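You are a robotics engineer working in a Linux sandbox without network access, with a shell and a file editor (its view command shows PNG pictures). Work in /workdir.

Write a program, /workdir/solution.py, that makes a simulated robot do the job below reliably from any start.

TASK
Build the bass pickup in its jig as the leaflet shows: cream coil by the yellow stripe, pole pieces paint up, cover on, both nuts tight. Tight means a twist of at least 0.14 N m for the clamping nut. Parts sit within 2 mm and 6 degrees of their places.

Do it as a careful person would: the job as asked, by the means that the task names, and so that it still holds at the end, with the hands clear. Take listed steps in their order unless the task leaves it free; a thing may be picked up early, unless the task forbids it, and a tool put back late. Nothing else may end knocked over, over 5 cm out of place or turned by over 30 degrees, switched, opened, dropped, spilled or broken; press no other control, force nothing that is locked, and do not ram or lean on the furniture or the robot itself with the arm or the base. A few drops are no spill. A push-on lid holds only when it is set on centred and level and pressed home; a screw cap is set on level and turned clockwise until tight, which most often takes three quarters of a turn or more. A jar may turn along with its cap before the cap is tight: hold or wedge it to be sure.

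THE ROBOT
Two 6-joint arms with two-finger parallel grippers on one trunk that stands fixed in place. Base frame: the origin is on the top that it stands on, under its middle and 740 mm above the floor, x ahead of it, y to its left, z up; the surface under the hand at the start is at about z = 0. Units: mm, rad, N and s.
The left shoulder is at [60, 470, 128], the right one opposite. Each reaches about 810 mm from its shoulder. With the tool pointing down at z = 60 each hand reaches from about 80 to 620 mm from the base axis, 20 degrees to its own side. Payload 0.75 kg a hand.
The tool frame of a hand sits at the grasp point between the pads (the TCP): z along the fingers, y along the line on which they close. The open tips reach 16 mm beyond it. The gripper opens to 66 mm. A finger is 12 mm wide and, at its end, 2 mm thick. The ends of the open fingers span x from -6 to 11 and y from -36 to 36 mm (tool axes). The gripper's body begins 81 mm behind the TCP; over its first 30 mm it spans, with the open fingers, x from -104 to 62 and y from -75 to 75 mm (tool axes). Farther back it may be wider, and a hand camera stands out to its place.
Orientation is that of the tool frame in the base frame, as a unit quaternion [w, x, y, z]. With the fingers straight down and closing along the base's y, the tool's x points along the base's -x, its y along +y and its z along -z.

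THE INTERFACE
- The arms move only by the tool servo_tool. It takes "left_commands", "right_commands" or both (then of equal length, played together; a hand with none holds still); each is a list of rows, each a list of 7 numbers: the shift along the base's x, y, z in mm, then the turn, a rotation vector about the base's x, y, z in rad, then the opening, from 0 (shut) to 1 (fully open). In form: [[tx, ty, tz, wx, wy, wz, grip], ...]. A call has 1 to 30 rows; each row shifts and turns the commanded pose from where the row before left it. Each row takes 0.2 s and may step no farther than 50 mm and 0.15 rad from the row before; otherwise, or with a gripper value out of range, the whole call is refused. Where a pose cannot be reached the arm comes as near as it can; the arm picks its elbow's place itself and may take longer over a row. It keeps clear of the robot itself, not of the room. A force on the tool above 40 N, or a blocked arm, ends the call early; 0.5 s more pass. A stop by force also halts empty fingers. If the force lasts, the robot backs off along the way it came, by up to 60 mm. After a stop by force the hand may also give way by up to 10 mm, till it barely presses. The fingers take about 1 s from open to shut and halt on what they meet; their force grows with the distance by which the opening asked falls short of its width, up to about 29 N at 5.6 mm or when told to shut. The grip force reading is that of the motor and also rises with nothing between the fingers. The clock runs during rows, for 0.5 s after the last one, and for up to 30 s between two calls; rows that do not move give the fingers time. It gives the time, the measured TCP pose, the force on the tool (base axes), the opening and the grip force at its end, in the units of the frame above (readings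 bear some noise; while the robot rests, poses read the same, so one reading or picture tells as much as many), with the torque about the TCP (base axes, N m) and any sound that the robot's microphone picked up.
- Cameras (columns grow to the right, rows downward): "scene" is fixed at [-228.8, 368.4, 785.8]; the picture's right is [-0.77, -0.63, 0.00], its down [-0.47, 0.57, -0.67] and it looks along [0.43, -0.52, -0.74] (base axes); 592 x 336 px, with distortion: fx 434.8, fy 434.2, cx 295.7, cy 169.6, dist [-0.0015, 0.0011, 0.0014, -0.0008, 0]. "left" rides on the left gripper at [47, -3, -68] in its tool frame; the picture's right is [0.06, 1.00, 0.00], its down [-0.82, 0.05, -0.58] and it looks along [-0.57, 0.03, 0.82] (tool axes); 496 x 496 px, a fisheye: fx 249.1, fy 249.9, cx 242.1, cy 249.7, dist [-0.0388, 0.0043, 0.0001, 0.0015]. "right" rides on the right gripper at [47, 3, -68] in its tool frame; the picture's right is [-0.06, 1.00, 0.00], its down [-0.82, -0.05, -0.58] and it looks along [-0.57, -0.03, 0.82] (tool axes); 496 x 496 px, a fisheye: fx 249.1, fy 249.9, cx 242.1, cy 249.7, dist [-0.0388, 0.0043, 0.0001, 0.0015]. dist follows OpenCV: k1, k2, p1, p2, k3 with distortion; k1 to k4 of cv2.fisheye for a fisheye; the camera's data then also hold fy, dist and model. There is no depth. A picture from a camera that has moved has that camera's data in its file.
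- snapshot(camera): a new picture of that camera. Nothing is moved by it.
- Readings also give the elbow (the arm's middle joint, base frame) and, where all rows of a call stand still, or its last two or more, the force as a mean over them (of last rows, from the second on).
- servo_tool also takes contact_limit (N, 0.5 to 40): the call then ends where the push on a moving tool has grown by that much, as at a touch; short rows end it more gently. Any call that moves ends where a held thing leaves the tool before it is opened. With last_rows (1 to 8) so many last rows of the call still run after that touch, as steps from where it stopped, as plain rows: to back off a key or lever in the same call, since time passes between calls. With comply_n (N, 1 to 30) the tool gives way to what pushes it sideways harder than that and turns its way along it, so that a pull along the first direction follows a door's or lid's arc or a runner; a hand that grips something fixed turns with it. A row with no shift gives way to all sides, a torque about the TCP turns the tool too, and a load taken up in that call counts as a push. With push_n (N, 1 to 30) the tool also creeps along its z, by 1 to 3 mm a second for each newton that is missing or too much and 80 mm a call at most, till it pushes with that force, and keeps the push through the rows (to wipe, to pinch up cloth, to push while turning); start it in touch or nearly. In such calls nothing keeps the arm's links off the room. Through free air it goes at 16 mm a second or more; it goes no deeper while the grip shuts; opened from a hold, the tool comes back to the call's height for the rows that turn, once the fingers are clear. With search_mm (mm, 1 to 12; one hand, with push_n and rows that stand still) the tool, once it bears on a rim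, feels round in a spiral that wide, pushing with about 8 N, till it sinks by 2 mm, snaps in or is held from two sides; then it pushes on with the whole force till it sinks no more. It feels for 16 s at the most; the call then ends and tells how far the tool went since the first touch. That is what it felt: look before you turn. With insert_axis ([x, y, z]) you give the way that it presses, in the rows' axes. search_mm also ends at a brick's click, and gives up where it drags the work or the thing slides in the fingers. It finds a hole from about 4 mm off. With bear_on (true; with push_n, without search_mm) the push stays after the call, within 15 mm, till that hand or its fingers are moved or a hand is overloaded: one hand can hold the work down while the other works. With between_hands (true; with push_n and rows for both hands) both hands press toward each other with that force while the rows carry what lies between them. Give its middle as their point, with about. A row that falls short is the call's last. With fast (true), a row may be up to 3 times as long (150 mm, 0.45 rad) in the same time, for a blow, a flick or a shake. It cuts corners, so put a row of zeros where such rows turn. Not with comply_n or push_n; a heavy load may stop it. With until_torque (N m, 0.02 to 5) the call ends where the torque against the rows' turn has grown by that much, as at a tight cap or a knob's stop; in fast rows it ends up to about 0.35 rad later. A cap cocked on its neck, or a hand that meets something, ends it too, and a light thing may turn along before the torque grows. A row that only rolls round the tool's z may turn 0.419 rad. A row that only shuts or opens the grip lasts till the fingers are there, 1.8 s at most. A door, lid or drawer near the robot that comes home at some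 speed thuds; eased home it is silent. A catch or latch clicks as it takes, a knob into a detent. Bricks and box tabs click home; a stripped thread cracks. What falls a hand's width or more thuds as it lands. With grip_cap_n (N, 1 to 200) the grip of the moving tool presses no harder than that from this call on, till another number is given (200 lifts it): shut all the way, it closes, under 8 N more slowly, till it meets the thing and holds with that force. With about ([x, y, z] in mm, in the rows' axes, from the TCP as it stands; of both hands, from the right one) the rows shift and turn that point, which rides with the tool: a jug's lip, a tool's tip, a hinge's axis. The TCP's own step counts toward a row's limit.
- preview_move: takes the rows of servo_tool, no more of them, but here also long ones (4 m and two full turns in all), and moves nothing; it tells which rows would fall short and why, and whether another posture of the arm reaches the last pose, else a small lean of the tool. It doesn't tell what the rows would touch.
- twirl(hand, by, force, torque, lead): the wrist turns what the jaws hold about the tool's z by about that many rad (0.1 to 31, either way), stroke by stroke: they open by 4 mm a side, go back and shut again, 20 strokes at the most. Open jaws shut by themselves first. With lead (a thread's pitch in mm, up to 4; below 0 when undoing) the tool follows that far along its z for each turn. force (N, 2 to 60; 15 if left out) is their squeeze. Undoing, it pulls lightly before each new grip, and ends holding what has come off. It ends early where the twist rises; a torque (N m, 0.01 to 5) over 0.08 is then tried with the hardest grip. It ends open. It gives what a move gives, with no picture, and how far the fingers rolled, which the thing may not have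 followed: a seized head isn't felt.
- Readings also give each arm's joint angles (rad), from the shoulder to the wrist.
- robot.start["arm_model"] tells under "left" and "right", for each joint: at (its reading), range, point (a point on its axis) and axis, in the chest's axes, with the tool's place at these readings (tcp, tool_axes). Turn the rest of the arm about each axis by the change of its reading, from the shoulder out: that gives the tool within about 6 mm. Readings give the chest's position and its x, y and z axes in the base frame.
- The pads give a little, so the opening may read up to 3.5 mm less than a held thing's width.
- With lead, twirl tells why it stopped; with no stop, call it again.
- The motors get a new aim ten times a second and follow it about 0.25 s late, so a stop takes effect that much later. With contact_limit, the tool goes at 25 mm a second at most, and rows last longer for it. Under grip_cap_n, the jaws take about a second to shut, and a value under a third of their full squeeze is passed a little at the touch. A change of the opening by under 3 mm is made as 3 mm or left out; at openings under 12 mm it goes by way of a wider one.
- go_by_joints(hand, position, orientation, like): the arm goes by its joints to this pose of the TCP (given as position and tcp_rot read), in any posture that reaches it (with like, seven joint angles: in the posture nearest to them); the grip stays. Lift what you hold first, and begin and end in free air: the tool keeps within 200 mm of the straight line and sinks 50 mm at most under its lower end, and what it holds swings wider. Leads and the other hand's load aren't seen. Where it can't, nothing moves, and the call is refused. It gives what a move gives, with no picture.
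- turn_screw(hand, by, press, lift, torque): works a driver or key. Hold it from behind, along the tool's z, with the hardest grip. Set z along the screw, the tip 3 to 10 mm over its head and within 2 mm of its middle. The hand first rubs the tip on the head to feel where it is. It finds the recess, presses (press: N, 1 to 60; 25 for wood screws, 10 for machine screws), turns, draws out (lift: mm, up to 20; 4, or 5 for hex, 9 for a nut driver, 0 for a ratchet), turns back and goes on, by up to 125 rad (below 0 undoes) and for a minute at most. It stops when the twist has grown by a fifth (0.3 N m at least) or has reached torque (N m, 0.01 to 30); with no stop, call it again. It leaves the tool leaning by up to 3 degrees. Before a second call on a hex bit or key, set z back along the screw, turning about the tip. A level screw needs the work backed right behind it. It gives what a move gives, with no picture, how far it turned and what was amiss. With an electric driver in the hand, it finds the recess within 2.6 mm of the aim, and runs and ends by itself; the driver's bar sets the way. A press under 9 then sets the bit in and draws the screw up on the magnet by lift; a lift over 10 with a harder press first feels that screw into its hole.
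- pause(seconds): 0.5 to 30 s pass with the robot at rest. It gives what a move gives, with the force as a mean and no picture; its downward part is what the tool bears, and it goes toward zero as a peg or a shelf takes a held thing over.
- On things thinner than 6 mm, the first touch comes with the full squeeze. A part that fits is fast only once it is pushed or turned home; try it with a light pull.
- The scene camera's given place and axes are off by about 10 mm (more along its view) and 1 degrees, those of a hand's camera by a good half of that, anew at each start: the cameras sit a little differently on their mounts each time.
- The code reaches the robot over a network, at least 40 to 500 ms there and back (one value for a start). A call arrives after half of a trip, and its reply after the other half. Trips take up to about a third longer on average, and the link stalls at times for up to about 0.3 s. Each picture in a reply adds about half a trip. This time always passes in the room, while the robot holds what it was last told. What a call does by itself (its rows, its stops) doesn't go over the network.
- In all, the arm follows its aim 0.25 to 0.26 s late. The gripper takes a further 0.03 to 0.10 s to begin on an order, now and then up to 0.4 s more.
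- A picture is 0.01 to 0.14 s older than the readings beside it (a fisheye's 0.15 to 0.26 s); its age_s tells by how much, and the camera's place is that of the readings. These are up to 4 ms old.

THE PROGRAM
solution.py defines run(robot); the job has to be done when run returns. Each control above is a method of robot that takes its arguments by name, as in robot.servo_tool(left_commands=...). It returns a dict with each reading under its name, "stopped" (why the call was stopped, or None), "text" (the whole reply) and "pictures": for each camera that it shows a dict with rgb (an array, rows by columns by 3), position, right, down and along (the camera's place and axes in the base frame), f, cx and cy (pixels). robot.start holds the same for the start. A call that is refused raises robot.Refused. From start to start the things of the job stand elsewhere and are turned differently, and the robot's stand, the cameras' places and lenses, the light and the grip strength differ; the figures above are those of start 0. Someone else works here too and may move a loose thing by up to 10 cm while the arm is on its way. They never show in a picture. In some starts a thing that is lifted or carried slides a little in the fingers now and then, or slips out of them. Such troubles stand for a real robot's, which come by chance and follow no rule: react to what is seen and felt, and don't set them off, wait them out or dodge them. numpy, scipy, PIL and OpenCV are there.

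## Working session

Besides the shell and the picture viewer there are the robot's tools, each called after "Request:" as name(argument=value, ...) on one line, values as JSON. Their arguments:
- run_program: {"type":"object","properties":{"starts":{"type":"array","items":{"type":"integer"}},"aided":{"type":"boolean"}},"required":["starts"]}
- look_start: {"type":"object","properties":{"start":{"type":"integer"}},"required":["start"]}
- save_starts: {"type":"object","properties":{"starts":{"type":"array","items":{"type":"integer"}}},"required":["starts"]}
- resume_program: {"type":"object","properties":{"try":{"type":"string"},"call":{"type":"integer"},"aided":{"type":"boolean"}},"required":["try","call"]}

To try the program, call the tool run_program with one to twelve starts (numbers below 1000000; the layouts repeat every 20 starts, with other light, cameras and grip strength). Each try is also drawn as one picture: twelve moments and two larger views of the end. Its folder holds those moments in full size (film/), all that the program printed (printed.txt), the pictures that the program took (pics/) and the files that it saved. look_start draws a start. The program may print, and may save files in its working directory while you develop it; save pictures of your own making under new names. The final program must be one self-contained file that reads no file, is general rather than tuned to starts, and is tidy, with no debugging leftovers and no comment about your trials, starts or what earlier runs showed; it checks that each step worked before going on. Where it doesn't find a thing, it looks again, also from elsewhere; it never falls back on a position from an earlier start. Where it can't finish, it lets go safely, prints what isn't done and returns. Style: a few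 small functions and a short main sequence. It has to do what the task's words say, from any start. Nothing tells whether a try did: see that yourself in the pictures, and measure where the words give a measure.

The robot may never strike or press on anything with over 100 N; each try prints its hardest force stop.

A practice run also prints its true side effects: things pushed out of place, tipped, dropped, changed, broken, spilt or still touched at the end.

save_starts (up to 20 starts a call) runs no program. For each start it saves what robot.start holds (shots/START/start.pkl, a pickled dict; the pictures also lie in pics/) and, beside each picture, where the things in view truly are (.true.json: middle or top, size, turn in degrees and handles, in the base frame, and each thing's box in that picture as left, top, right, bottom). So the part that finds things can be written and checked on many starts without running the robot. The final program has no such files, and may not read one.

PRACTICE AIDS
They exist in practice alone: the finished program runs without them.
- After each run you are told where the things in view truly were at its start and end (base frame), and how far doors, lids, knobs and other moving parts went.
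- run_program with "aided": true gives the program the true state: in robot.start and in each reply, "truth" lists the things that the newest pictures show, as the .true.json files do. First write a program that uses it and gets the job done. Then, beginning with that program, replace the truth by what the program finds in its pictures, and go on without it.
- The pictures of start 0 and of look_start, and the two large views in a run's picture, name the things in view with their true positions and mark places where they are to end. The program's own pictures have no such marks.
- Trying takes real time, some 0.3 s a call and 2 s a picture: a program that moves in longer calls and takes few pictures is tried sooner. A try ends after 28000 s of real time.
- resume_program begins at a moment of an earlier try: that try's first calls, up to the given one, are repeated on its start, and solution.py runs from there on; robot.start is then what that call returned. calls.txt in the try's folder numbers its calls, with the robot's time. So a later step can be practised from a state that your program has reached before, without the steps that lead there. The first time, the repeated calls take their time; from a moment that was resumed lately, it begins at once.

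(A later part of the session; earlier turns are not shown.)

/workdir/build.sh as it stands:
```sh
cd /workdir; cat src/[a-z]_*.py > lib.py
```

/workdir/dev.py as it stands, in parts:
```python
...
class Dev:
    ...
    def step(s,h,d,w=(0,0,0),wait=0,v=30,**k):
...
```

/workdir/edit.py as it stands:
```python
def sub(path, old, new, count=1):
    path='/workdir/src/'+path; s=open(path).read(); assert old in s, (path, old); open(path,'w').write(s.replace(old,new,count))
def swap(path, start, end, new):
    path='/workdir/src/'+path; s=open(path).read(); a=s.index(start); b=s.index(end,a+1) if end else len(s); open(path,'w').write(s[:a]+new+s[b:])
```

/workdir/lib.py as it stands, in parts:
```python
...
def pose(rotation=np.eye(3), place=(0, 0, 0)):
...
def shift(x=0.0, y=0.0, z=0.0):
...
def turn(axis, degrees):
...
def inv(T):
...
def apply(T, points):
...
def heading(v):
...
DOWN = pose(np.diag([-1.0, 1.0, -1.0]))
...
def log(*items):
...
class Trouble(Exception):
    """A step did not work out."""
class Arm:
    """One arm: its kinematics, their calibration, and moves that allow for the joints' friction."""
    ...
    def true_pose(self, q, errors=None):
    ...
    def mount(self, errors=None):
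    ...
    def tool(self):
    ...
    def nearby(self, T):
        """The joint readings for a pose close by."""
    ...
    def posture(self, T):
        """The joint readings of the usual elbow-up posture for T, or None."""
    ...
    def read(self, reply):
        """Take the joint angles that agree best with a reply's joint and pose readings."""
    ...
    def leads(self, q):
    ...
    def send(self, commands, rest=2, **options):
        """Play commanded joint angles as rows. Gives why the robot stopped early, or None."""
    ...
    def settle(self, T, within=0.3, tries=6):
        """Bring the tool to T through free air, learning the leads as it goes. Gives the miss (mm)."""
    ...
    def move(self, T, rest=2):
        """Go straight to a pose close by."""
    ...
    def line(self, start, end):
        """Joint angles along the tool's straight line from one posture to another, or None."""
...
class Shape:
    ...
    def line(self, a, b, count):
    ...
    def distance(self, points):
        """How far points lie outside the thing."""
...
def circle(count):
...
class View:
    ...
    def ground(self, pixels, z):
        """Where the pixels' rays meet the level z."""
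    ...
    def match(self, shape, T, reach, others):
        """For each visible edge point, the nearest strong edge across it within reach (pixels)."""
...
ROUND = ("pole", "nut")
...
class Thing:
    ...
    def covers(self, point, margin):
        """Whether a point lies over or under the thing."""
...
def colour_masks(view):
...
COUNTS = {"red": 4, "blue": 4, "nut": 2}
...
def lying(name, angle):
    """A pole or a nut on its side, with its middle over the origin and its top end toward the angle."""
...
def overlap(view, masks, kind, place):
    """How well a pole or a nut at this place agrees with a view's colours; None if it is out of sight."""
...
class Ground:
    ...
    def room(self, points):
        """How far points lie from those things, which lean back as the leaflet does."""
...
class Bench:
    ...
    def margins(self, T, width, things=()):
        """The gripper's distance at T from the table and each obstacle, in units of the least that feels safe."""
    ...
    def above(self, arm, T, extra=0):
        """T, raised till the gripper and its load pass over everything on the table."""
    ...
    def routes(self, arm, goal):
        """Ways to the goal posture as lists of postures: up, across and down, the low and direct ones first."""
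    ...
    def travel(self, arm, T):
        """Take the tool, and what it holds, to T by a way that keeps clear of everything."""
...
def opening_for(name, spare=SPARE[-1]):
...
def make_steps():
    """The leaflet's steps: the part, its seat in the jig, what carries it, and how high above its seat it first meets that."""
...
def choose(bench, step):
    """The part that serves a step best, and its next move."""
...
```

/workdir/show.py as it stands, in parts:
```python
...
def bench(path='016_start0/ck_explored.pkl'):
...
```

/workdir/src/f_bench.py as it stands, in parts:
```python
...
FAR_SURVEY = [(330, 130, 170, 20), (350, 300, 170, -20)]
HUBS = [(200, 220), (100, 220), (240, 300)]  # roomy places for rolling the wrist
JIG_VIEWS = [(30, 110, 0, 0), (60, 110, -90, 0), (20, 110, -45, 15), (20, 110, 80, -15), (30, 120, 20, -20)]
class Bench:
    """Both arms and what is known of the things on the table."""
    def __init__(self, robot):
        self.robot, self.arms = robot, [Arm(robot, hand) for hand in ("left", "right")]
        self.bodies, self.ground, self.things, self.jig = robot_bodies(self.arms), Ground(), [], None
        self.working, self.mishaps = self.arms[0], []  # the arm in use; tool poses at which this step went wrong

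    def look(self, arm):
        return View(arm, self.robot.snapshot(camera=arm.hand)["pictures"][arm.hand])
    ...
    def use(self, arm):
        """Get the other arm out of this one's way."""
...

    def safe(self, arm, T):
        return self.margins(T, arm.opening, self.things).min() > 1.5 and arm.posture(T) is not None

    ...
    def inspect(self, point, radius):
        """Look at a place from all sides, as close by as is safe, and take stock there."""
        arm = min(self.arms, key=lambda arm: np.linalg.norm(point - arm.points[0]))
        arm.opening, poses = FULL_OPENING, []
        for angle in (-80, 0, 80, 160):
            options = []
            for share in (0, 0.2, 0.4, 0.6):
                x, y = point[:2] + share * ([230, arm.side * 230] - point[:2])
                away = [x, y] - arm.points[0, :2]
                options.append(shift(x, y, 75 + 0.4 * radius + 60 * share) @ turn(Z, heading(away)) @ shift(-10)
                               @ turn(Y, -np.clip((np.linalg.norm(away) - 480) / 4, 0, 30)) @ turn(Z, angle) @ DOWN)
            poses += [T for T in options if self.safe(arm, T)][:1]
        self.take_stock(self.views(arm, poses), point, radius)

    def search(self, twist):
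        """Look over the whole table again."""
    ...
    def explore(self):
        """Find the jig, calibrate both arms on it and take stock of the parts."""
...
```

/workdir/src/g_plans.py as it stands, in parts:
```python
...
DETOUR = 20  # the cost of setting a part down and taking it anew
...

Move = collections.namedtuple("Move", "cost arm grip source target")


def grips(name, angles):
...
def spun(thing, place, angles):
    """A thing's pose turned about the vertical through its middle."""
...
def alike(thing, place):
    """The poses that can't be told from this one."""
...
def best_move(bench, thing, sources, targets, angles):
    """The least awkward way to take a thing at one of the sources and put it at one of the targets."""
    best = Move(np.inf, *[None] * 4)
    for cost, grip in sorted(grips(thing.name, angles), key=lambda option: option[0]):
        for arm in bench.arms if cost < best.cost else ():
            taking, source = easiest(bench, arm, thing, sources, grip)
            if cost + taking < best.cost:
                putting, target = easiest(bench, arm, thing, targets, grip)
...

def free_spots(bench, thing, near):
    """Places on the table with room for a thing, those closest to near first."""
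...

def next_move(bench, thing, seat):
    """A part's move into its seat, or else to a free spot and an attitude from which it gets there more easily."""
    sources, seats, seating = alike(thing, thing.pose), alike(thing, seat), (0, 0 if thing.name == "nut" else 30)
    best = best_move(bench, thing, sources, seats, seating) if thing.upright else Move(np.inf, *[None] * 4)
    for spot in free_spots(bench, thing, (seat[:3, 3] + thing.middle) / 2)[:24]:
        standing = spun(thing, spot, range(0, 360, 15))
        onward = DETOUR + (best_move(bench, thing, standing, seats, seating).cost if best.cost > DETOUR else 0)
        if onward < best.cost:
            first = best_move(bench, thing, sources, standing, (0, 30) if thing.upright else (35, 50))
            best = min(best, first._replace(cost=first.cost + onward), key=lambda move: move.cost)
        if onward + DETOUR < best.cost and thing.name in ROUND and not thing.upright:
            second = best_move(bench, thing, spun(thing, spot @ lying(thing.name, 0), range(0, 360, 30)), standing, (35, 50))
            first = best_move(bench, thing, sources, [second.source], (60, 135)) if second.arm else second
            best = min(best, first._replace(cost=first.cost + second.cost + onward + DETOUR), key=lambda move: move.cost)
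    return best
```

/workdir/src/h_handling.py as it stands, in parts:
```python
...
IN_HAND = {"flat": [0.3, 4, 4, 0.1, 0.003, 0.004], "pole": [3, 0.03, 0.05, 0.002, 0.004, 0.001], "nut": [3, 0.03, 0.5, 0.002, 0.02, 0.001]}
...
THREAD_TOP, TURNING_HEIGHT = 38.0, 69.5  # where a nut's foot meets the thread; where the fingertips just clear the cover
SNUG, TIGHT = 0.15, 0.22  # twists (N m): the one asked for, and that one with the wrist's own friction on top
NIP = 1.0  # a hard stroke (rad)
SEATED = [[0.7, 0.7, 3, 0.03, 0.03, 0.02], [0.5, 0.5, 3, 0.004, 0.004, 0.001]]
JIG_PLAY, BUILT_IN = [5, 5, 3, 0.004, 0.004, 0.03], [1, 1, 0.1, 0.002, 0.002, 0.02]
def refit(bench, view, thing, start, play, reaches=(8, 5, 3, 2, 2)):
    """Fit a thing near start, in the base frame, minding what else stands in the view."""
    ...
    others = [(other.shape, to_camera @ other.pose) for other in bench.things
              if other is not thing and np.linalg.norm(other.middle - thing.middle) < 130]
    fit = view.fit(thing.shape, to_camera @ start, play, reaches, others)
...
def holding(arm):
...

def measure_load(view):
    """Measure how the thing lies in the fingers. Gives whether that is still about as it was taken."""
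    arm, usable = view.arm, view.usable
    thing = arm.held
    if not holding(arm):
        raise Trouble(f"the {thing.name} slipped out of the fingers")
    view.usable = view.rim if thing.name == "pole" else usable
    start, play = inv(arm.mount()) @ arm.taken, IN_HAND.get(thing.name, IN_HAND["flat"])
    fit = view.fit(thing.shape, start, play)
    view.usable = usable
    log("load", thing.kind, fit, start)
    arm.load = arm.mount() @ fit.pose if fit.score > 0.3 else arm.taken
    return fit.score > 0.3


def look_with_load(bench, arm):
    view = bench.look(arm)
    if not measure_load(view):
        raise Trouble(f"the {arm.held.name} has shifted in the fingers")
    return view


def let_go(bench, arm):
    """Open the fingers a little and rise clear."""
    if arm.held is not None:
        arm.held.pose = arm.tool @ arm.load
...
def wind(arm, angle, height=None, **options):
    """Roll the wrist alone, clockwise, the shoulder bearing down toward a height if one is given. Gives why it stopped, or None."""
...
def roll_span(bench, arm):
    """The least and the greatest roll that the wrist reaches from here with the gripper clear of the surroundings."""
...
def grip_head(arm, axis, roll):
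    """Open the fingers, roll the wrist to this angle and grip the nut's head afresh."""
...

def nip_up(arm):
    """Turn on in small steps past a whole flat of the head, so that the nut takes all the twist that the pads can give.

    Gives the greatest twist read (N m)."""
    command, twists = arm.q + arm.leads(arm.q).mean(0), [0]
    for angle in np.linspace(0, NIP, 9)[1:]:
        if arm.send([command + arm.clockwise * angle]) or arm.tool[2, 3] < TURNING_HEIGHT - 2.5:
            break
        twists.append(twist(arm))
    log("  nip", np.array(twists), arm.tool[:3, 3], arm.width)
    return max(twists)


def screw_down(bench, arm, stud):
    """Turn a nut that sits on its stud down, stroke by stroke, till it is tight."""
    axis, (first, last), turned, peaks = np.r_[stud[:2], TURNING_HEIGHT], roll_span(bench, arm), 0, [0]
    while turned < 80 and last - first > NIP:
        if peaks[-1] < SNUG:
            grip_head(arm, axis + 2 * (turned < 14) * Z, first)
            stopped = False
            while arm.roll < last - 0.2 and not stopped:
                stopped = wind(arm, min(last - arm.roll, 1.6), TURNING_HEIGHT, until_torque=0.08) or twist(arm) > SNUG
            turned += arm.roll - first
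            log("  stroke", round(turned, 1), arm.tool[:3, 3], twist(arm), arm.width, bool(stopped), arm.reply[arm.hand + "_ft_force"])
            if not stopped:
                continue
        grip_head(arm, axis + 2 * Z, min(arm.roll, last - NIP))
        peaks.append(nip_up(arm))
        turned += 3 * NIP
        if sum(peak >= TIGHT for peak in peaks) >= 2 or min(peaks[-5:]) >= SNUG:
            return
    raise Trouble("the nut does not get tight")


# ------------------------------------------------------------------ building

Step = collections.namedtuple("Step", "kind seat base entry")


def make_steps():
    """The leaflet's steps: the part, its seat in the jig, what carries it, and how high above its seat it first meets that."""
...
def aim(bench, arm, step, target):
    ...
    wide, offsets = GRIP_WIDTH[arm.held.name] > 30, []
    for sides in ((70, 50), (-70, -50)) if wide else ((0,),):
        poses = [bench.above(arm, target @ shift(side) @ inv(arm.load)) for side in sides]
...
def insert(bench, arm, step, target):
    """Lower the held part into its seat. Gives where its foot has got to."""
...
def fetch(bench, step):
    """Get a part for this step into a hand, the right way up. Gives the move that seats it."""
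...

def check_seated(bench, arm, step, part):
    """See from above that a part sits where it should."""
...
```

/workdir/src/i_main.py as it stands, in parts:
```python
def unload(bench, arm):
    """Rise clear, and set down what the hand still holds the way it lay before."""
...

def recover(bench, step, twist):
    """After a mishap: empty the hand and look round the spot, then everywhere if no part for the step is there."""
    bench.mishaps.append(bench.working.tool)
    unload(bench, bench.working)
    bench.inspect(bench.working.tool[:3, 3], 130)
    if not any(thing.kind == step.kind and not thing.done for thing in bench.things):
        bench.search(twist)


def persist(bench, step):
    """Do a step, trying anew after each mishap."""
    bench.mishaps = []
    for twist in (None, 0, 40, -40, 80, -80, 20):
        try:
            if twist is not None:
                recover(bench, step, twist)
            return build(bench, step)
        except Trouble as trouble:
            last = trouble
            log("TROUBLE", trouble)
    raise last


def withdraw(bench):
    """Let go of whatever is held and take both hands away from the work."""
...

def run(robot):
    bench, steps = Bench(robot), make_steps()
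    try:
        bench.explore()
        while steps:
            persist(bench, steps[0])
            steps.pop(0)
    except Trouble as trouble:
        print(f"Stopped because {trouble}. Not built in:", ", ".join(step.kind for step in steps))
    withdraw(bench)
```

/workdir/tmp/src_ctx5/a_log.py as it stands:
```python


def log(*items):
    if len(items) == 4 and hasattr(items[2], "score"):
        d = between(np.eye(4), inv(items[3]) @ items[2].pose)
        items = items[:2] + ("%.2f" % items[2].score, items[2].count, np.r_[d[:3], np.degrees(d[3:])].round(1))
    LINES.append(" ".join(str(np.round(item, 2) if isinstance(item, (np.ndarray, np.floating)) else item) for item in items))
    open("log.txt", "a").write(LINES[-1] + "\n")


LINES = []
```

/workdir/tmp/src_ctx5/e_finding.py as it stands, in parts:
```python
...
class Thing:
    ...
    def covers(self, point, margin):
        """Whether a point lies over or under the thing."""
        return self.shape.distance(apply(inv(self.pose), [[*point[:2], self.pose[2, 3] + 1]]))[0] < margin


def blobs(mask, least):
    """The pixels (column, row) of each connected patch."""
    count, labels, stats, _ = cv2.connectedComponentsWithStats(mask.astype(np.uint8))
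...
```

```bash
cd /workdir && cat > plan_all.py <<'EOF'
from show import *
import time,sys
RUNS='042_start0 042_start3 042_start4 048_start5 048_start46 048_start7 048_start8 048_start9 048_start10 048_start11 048_start12 048_start13 048_start14 048_start16 048_start18'.split()
S=make_steps()
def fake(a,path,rest=0,**k): a.q=path[-1]
Arm.follow=fake
rng=np.random.default_rng(int(sys.argv[1])); bad=0; n=0; slow=0
for it in range(int(sys.argv[2])):
    run=RUNS[rng.integers(len(RUNS))]; b=bench(run+'/ck_explored.pkl'); b.mishaps=[]
    for a in b.arms: a.held=None; a.q=a.posture(shift(230,a.side*400,220)@DOWN)
    k=rng.choice([1,2,3,8,11,12,12]); st=S[k]
    for s in S[:k]:
        c=[t for t in b.things if t.kind==s.kind and not t.done]
        if c: t=c[rng.integers(len(c))]; t.pose=b.jig.pose@s.seat; t.done=True
    c=[t for t in b.things if t.kind==st.kind and not t.done]
    if not c: continue
    th=c[0]
    for t in c[1:]: t.done=True
    ly=th.name in ROUND and (not th.upright or rng.random()<0.4)
    for _ in range(200):
        d=rng.uniform(0,100)*circle(36)[rng.integers(36)]; m=th.middle+d
        P=shift(*m[:2])@(lying(th.name,rng.uniform(0,360)) if ly else turn(Z,rng.uniform(0,360)))
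        pts=apply(P,np.vstack([th.shape.points,th.shape.corners])); pts[:,2]=1
        if min(s.distance(apply(inv(T),pts)).min() for s,T in b.bodies+[(o.shape,o.pose) for o in b.things if o is not th])>8 and b.ground.room(pts).min()>15 and m[0]>-60: break
    else: continue
    th.pose=P; t0=time.time(); n+=1; trail=[]
    try:
        for _ in range(4):
            part,plan=choose(b,st); a=plan.arm; a.opening=opening_for(th.name); trail.append(round(plan.cost))
            if rng.random()<0.7: a.q=np.where(a.clockwise,rng.uniform(-2.7,2.7),a.posture(shift(*b.jig.pose[:2,3],90)@DOWN))
            trail.append('go'); b.travel(a,b.above(a,plan.source@plan.grip)); a.q=a.nearby(plan.source@plan.grip); a.held=part; a.load=inv(plan.grip); a.opening=0
            trail.append('carry'); b.travel(a,b.above(a,plan.target@plan.grip)); a.q=a.nearby(plan.target@plan.grip); a.held=None; part.pose=plan.target
            if b.jig.covers(plan.target[:3,3],0): break
        else: raise Trouble('loops')
    except Trouble as e:
        bad+=1; print(run,st.kind,'lying' if ly else '',P[:3,3].round(),'room',b.ground.room(P[None,:3,3]).round(),heading(P[:3,2] if ly else P[:3,1]).round(),trail,e,flush=True)
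    slow=max(slow,time.time()-t0)
print(n,'bad',bad,'slowest',slow)
EOF
export OMP_NUM_THREADS=1 OPENBLAS_NUM_THREADS=1; (timeout 550 python plan_all.py 1 130 > tmp/p1.txt 2>&1 &); timeout 550 python plan_all.py 2 130 > tmp/p2.txt 2>&1; sleep 20; cat tmp/p1.txt tmp/p2.txt
```

```text
048_start9 red  [-45. -65.   0.] room [416.] 132.0 [14, 'go', 'carry'] no clear way leads to a pose
048_start13 nut lying [ 419. -115.   11.] room [35.] -130.0 [] no nut part is in sight and in reach
048_start46 red lying [ 117. -345.    5.] room [425.] 24.0 [] no red part is in sight and in reach
```

```bash
cd /workdir && cat > t.py <<'EOF'
from edit import *
swap('g_plans.py','def next_move',None,'''def next_move(bench, thing, seat):
    """A part's move into its seat, or else to a free spot and an attitude from which it gets there more easily."""
    sources, seats, seating = alike(thing, thing.pose), alike(thing, seat), (0, 0 if thing.name == "nut" else 30)
    best = best_move(bench, thing, sources, seats, seating) if thing.upright else NO_MOVE
    righting = (0, 30) if thing.upright or thing.name not in ROUND else (35, 50)
    to_stand, to_lie = (best_move(bench, thing, sources, sources, angles).cost / 2 for angles in (righting, (60, 135)))
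    for spot in free_spots(bench, thing, (seat[:3, 3] + thing.middle) / 2)[:24]:
        if DETOUR + min(to_stand, to_lie) >= best.cost:
            break
        standing = spun(thing, spot, range(0, 360, 15))
        onward = DETOUR + best_move(bench, thing, standing, seats, seating).cost
        if onward + to_stand < best.cost:
            first = best_move(bench, thing, sources, standing, righting)
            best = min(best, first._replace(cost=first.cost + onward), key=lambda move: move.cost)
        if onward + to_lie + DETOUR < best.cost and thing.name in ROUND and not thing.upright:
            second = best_move(bench, thing, spun(thing, spot @ lying(thing.name, 0), range(0, 360, 30)), standing, righting)
            first = best_move(bench, thing, sources, [second.source], (60, 135)) if second.arm else second
            best = min(best, first._replace(cost=first.cost + second.cost + onward + DETOUR), key=lambda move: move.cost)
    return best
''')
sub('g_plans.py','''grip source target")
''','''grip source target")
NO_MOVE = Move(np.inf, None, None, None, None)
''')
sub('g_plans.py','best = Move(np.inf, *[None] * 4)\n    for cost','best = NO_MOVE\n    for cost')
EOF
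python t.py; sh build.sh; cat > t.py <<'EOF'
from show import *
S=make_steps()
def fake(a,path,rest=0,**k): a.q=path[-1]
Arm.follow=fake
b=bench('048_start9/ck_explored.pkl'); b.mishaps=[]
th=[t for t in b.things if t.kind=='red'][0]; th.pose=shift(-45,-65)
plan=next_move(b,th,b.jig.pose@S[8].seat); a=plan.arm; T=plan.source@plan.grip; print(plan.cost,T[:3,2],T[:3,0],b.margins(T,17))
a.q=a.posture(T); a.held=th; a.load=inv(plan.grip); a.opening=0
goal=a.posture(b.above(a,plan.target@plan.grip)); print(a.q,goal)
for route in b.routes(a,goal):
    legs=[a.line(p,q) for p,q in zip([a.q]+route,route)]
    if any(l is None for l in legs): print('  none',[l is None for l in legs]); continue
    across=[a.true_pose(q) for leg in legs[1:-1] for q in leg][:-1]
    M=np.array([b.margins(P,a.opening) for P in across]); print('  ',len(route),M.min(0),M[:,3].argmin(),len(M),min(4-(b.above(a,P)-P)[2,3]/2 for P in across))
EOF
python t.py
```

```text
6.4712041235490565 [ 0.17  0.3  -0.94] [0.47 0.81 0.34] [ 5.91 20.06  2.14  1.88 19.45  9.49]
[ 1.96  0.26  1.98 -0.42  0.7  -1.97] [1.24 0.52 1.35 0.34 1.38 1.13]
   3 [10.65  9.69  0.55 -2.2  15.44 10.58] 11 24 2.8109512967847934
   5 [10.93  8.76  7.18 -0.2  16.72  7.94] 1 42 2.822213344687853
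   5 [11.01  9.69  7.7   0.51 16.53  5.83] 1 40 2.822188589943032
   5 [10.86  6.85  7.55  0.34 16.81  5.35] 1 48 2.8222583685838245
   3 [11.93 10.16  5.74 -1.8  15.78 10.95] 9 24 4.0
   5 [11.97  9.36  9.36 -0.04 17.11  8.02] 1 42 4.0
   5 [12.   10.16  9.75  0.42 16.83  6.03] 1 40 4.0
   5 [11.93  7.62  9.66  0.37 17.22  5.53] 1 48 4.0
   3 [13.3  10.62 10.79 -2.   16.35 11.58] 2 25 4.0
   5 [13.33 10.31 11.1  -0.48 17.58  8.73] 0 43 4.0
   5 [13.37 10.78 11.32  0.16 17.31  7.08] 0 41 4.0
   5 [13.3   8.71 11.24 -0.09 17.69  6.56] 0 49 4.0
```

```bash
cd /workdir && cat > t.py <<'EOF'
from edit import *
sub('f_bench.py','(100, 220), (240, 300)]','(100, 220), (0, 220), (240, 300)]')
swap('h_handling.py','def measure_load','def let_go','''def measure_load(view):
    """Measure how the thing lies in the fingers, where it may have slid. Gives whether that is clear enough to go on."""
    arm, usable = view.arm, view.usable
    thing = arm.held
    if not holding(arm):
        raise Trouble(f"the {thing.name} slipped out of the fingers")
    view.usable = view.rim if thing.name == "pole" else usable
    starts = [arm.taken] if thing.name in ROUND else [arm.taken @ shift(z=-slide) @ turn(X, tilt) for slide in (0, 4, 8) for tilt in (0, -5, 5)]
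    fit = max((view.fit(thing.shape, inv(arm.mount()) @ start, IN_HAND.get(thing.name, IN_HAND["flat"])) for start in starts),
              key=lambda fit: fit.score)
    view.usable = usable
    log("load", thing.kind, fit, inv(arm.mount()) @ arm.taken)
    if fit.score > 0.3:
        arm.load = arm.mount() @ fit.pose
    return fit.score > 0.4 or thing.name == "pole"


def look_with_load(bench, arm):
    view = bench.look(arm)
    if not measure_load(view):
        raise Trouble(f"the {arm.held.name} has shifted in the fingers")
    return view


''')
sub('h_handling.py','for sides in ((70, 50), (-70, -50)) if wide','for sides in ((85, 70, 50), (-85, -70, -50)) if wide')
EOF
python t.py; sh build.sh; grep -h "load \(nut\|plate\|cream\|black\|cover\)" runs/048_start*/log.txt | sed 's/\[[0-9]*\] //g' | awk '{k=$2; v[k]=v[k]" "$3} END{for(k in v) print k, v[k]}' | python -c "
import sys,numpy as np
for l in sys.stdin:
    p=l.split(); v=np.sort(np.array(p[1:],float)); print(p[0],len(v),v[:8],np.median(v))
"; for s in 7 9 10 12 16 18 46 5; do grep -A9 "FETCH cover" runs/048_start$s/log.txt | grep "^jig\|^base" | awk '{printf "%s %s %s | ", $1,$2,$3; if($1=="base") printf "%s ",$4}'; echo; done
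```

```text
nut 59 [0.39 0.43 0.43 0.45 0.46 0.48 0.52 0.53] 0.83
cream 22 [0.83 0.85 0.85 0.86 0.87 0.88 0.88 0.89] 0.92
plate 35 [0.5  0.68 0.73 0.75 0.76 0.76 0.76 0.77] 0.83
cover 33 [0.26 0.3  0.69 0.7  0.74 0.74 0.75 0.75] 0.81
black 22 [0.65 0.65 0.71 0.72 0.72 0.74 0.75 0.75] 0.785
jig 0.86 44 | base cream 0.90 | 26 base black 0.62 | 37 jig 0.95 61 | base cream 0.98 | 61 

jig 0.80 36 | base cream 1.00 | 23 base black 0.48 | 29 jig 0.97 36 | base cream 1.00 | 69 
jig 0.88 15 | base cream 0.94 | 31 base black 0.58 | 35 jig 0.00 0 | 
jig 0.66 52 | base cream 1.00 | 25 base black 0.92 | 36 jig 0.93 94 | base cream 0.77 | 33 
jig 0.98 81 | base cream 0.85 | 47 base black 0.91 | 30 
jig 0.78 43 | base cream 0.96 | 24 base black 0.55 | 30 jig 0.85 39 | base cream 1.00 | 24 base black 0.74 | 37 jig 0.98 41 | base cream 0.98 | 61 
jig 0.83 39 | base cream 1.00 | 23 base black 0.80 | 39 jig 0.98 52 | base cream 0.98 | 55 
```

```bash
cd /workdir && cat > t.py <<'EOF'
from edit import *
sub('h_handling.py','fit.score > 0.4 or thing.name == "pole"','fit.score > 0.4 or thing.name in ROUND')
sub('h_handling.py','((85, 70, 50), (-85, -70, -50))','((82, 68, 50), (-82, -68, -50))')
sub('h_handling.py','NIP = 1.0  # a hard stroke (rad)','NIP, LOOSE = 1.0, 25  # a hard stroke, and a turn that leaves a nut well short of the cover (rad)')
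swap('h_handling.py','def nip_up','# ------------------------------------------------------------------ building','''def nip_up(arm):
    """Turn on in small steps past a whole flat of the head, so that the nut takes all the twist that the pads can give.

    Gives the greatest twist read (N m)."""
    command, start, twists = arm.q + arm.leads(arm.q).mean(0), arm.tool[:3, 3], [0]
    for angle in np.linspace(0, NIP, 9)[1:]:
        if arm.send([command + arm.clockwise * angle]):
            break
        twists.append(twist(arm))
        log("    ", twists[-1], arm.tool[:3, 3] - start, arm.width)
        if twists[-1] > 2 * SNUG or np.linalg.norm(arm.tool[:3, 3] - start) > 3.5 or arm.tool[2, 3] < TURNING_HEIGHT - 2.5:
            break
    log("  nip", np.array(twists), arm.tool[:3, 3], arm.width)
    return max(twists)


def run_down(bench, arm, stud, most, raised=0):
    """Turn a nut down its stud, stroke by stroke, by about so many rad. Gives whether it met resistance before that."""
    (first, last), turned, stopped = roll_span(bench, arm), 0, False
    if last - first < NIP:
        raise Trouble("there is no room for turning the nut")
    while turned < most and not stopped:
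        grip_head(arm, [*stud[:2], TURNING_HEIGHT + raised * (turned < 14)], first)
        while arm.roll < last - 0.2 and not stopped:
            stopped = wind(arm, min(last - arm.roll, 1.6), TURNING_HEIGHT, until_torque=0.08) or twist(arm) > SNUG
        turned += arm.roll - first
        log("  stroke", round(turned, 1), arm.tool[:3, 3], twist(arm), arm.width, bool(stopped), arm.reply[arm.hand + "_ft_force"])
    return bool(stopped)


def tighten(bench, step):
    """Turn a nut on till it is tight."""
    (arm, stud), peaks = bench.studs[step.seat[1, 3]], [0]
    bench.use(arm)
    arm.opening = opening_for("nut", 10)
    poses = [shift(*stud[:2], TURNING_HEIGHT) @ turn(Z, angle) @ DOWN for angle in range(0, 360, 30)]
    T = max((T for T in poses if arm.posture(T) is not None), key=lambda T: bench.margins(T, arm.opening)[1:].min())
    bench.travel(arm, bench.above(arm, T))
    arm.settle(T, within=1, tries=3)
    last = roll_span(bench, arm)[1]
    while len(peaks) < 12 and (peaks[-1] >= SNUG or run_down(bench, arm, stud, 45)):
        grip_head(arm, [*stud[:2], TURNING_HEIGHT + 1], min(arm.roll, last - NIP))
        peaks.append(nip_up(arm))
        if sum(peak >= TIGHT for peak in peaks) >= 2 or min(peaks[-5:]) >= SNUG:
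            return let_go(bench, arm)
    raise Trouble("the nut does not get tight")


''')
swap('h_handling.py','def check_seated',None,'''def sits(bench, arm, part):
    """Whether the hand's camera shows a part at its pose in the jig."""
    view = bench.look(arm)
    jig = refit(bench, view, bench.jig, bench.jig.pose, JIG_PLAY)
    seat = jig.pose @ inv(bench.jig.pose) @ part.pose
    fit = refit(bench, view, part, seat, SEATED[part.name in ROUND], (5, 3, 2, 2))
    off = np.abs(apply(fit.pose, part.shape.corners) - apply(seat, part.shape.corners)).max(0)
    log("seated", part.kind, fit, seat)
    log("   off", off, "jig", jig.score, jig.count, overlap(view, colour_masks(view), part.kind, fit.pose) if part.name in ROUND else "")
    if part.name in ROUND:
        return fit.score > 0.5 and (off < [2.5, 2.5, 6]).all() and (overlap(view, colour_masks(view), part.kind, fit.pose) or 0) > 0.5
    return fit.score > 0.65 and (off < [2, 2, 2.8]).all()


def seat_taken(bench, arm, part):
    """Whether a part sits at its pose in the jig, as seen from above and from several sides."""
    bench.use(arm)
    arm.opening = opening_for(part.name)
    poses = [bench.above(arm, shift(*part.middle) @ turn(Z, angle) @ DOWN) for angle in (0, 60, -60, 120, -120)]
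    for T in [T for T in poses if bench.safe(arm, T)][:3]:
        bench.travel(arm, T)
        arm.send([], rest=3)
        if sits(bench, arm, part):
            return True
    return False


def build(bench, step):
    """Put one part into its seat, unless it has got there in a try before. Nuts are left loose."""
    arm, part = bench.working, Thing(step.kind, bench.jig.pose @ step.seat)
    foot = part.pose[:3, 3]
    if not (bench.mishaps and seat_taken(bench, arm, part)):
        plan = fetch(bench, step)
        arm, carried = plan.arm, plan.arm.held
        foot = insert(bench, arm, step, plan.target)
        if part.name == "nut":
            arm.held, carried.pose = None, part.pose
            run_down(bench, arm, foot, LOOSE, raised=2)
            part.pose = shift(z=-3) @ part.pose
        let_go(bench, arm)
        bench.things.remove(carried)
        if not (sits(bench, arm, part) or seat_taken(bench, arm, part)):
            raise Trouble(f"the {part.name} does not sit in its place")
    bench.things = [thing for thing in bench.things if thing.done or np.linalg.norm(thing.middle - part.middle) > 6] + [part]
    part.done = True
    if part.name == "nut":
        bench.studs[step.seat[1, 3]] = arm, foot
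''')
sub('f_bench.py','''went wrong
''','''went wrong
        self.studs = {}  # for each stud's y in the jig: the arm that put its nut on, and where that arm found it
''')
swap('i_main.py','def recover','def withdraw','''def recover(bench, step, twist):
    """After a mishap: empty the hand and look round the spot; everywhere, if the part is missing or mishaps go on."""
    bench.mishaps.append(bench.working.tool)
    unload(bench, bench.working)
    bench.inspect(bench.working.tool[:3, 3], 130)
    if len(bench.mishaps) > 3 or all(thing.done for thing in bench.things if thing.kind == step.kind) < COUNTS.get(step.kind, 1):
        bench.search(twist)


def persist(bench, action, step):
    """Do a step, trying anew after each mishap."""
    bench.mishaps = []
    for twist in (None, 0, 40, -40, 80, -80, 20):
        try:
            if twist is not None:
                recover(bench, step, twist)
            return action(bench, step)
        except Trouble as trouble:
            last = trouble
            log("TROUBLE", trouble)
    raise last


''')
swap('i_main.py','def run(',None,'''def run(robot):
    bench, steps = Bench(robot), make_steps()
    jobs = [(build, step) for step in steps] + [(tighten, step) for step in steps[:-3:-1]]
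    try:
        bench.explore()
        while jobs:
            persist(bench, *jobs[0])
            jobs.pop(0)
    except Trouble as trouble:
        print(f"Stopped because {trouble}. Not done:", ", ".join(f"{action.__name__} {step.kind}" for action, step in jobs))
    withdraw(bench)
''')
EOF
python t.py; sh build.sh
```

```text
(no output)
```

```bash
cd /workdir && cat > t.py <<'EOF'
from edit import *
sub('i_main.py','''all(thing.done for thing in bench.things if thing.kind == step.kind) < COUNTS''','''sum(thing.kind == step.kind for thing in bench.things) < COUNTS''')
sub('h_handling.py','''              if other is not thing and np.linalg.norm(other.middle - thing.middle) < 130]''','''              if not thing.same(other) and np.linalg.norm(other.middle - thing.middle) < 130]''')
sub('h_handling.py','''if thing.done or np.linalg.norm(thing.middle - part.middle) > 6] + [part]''','''if not part.same(thing)] + [part]''')
sub('e_finding.py','''[0] < margin
''','''[0] < margin

    def same(self, other):
        return other.kind == self.kind and self.covers(other.middle, 3)
''')
sub('f_bench.py','''        arm = min(self.arms, key=lambda arm: np.linalg.norm(point - arm.points[0]))
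        arm.opening''','''        arm = self.nearest(point)
        arm.opening''')
sub('f_bench.py','''    def safe(self''','''    def nearest(self, point):
        return min(self.arms, key=lambda arm: np.linalg.norm(point - arm.points[0]))

    def safe(self''')
sub('h_handling.py','''    arm, part = bench.working, Thing(step.kind, bench.jig.pose @ step.seat)
    foot = part.pose[:3, 3]
''','''    part = Thing(step.kind, bench.jig.pose @ step.seat)
    arm, foot = bench.nearest(part.middle), part.pose[:3, 3]
''')
sub('h_handling.py','''    poses = [shift(*stud[:2], TURNING_HEIGHT) @ turn(Z, angle) @ DOWN for angle in range(0, 360, 30)]
    T = max((T for T in poses if arm.posture(T) is not None), key=lambda T: bench.margins(T, arm.opening)[1:].min())
''','''    poses = [shift(*stud[:2], TURNING_HEIGHT) @ turn(Z, angle) @ DOWN for angle in range(0, 360, 30)]
    T = max(poses, key=lambda T: (arm.posture(T) is not None, bench.margins(T, arm.opening)[1:].min()))
''')
EOF
python t.py; sh build.sh; cat > final.py <<'EOF'
"""Make the self-contained solution from the sources: drop the dev log."""
import glob,re,ast
text=''.join(open(f).read() for f in sorted(glob.glob('/workdir/src/[a-z]_*.py')) if not f.endswith('a_log.py'))
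lines=[l for l in text.split('\n') if not re.match(r'\s*log\(',l)]
text='\n'.join(lines); ast.parse(text); assert not re.search(r'(?<![\w.])log\(',text)
open('/workdir/solution.py','w').write(text); print(len(lines),'lines')
EOF
python final.py; cp dev_main.py solution.py
```

```text
1501 lines
```

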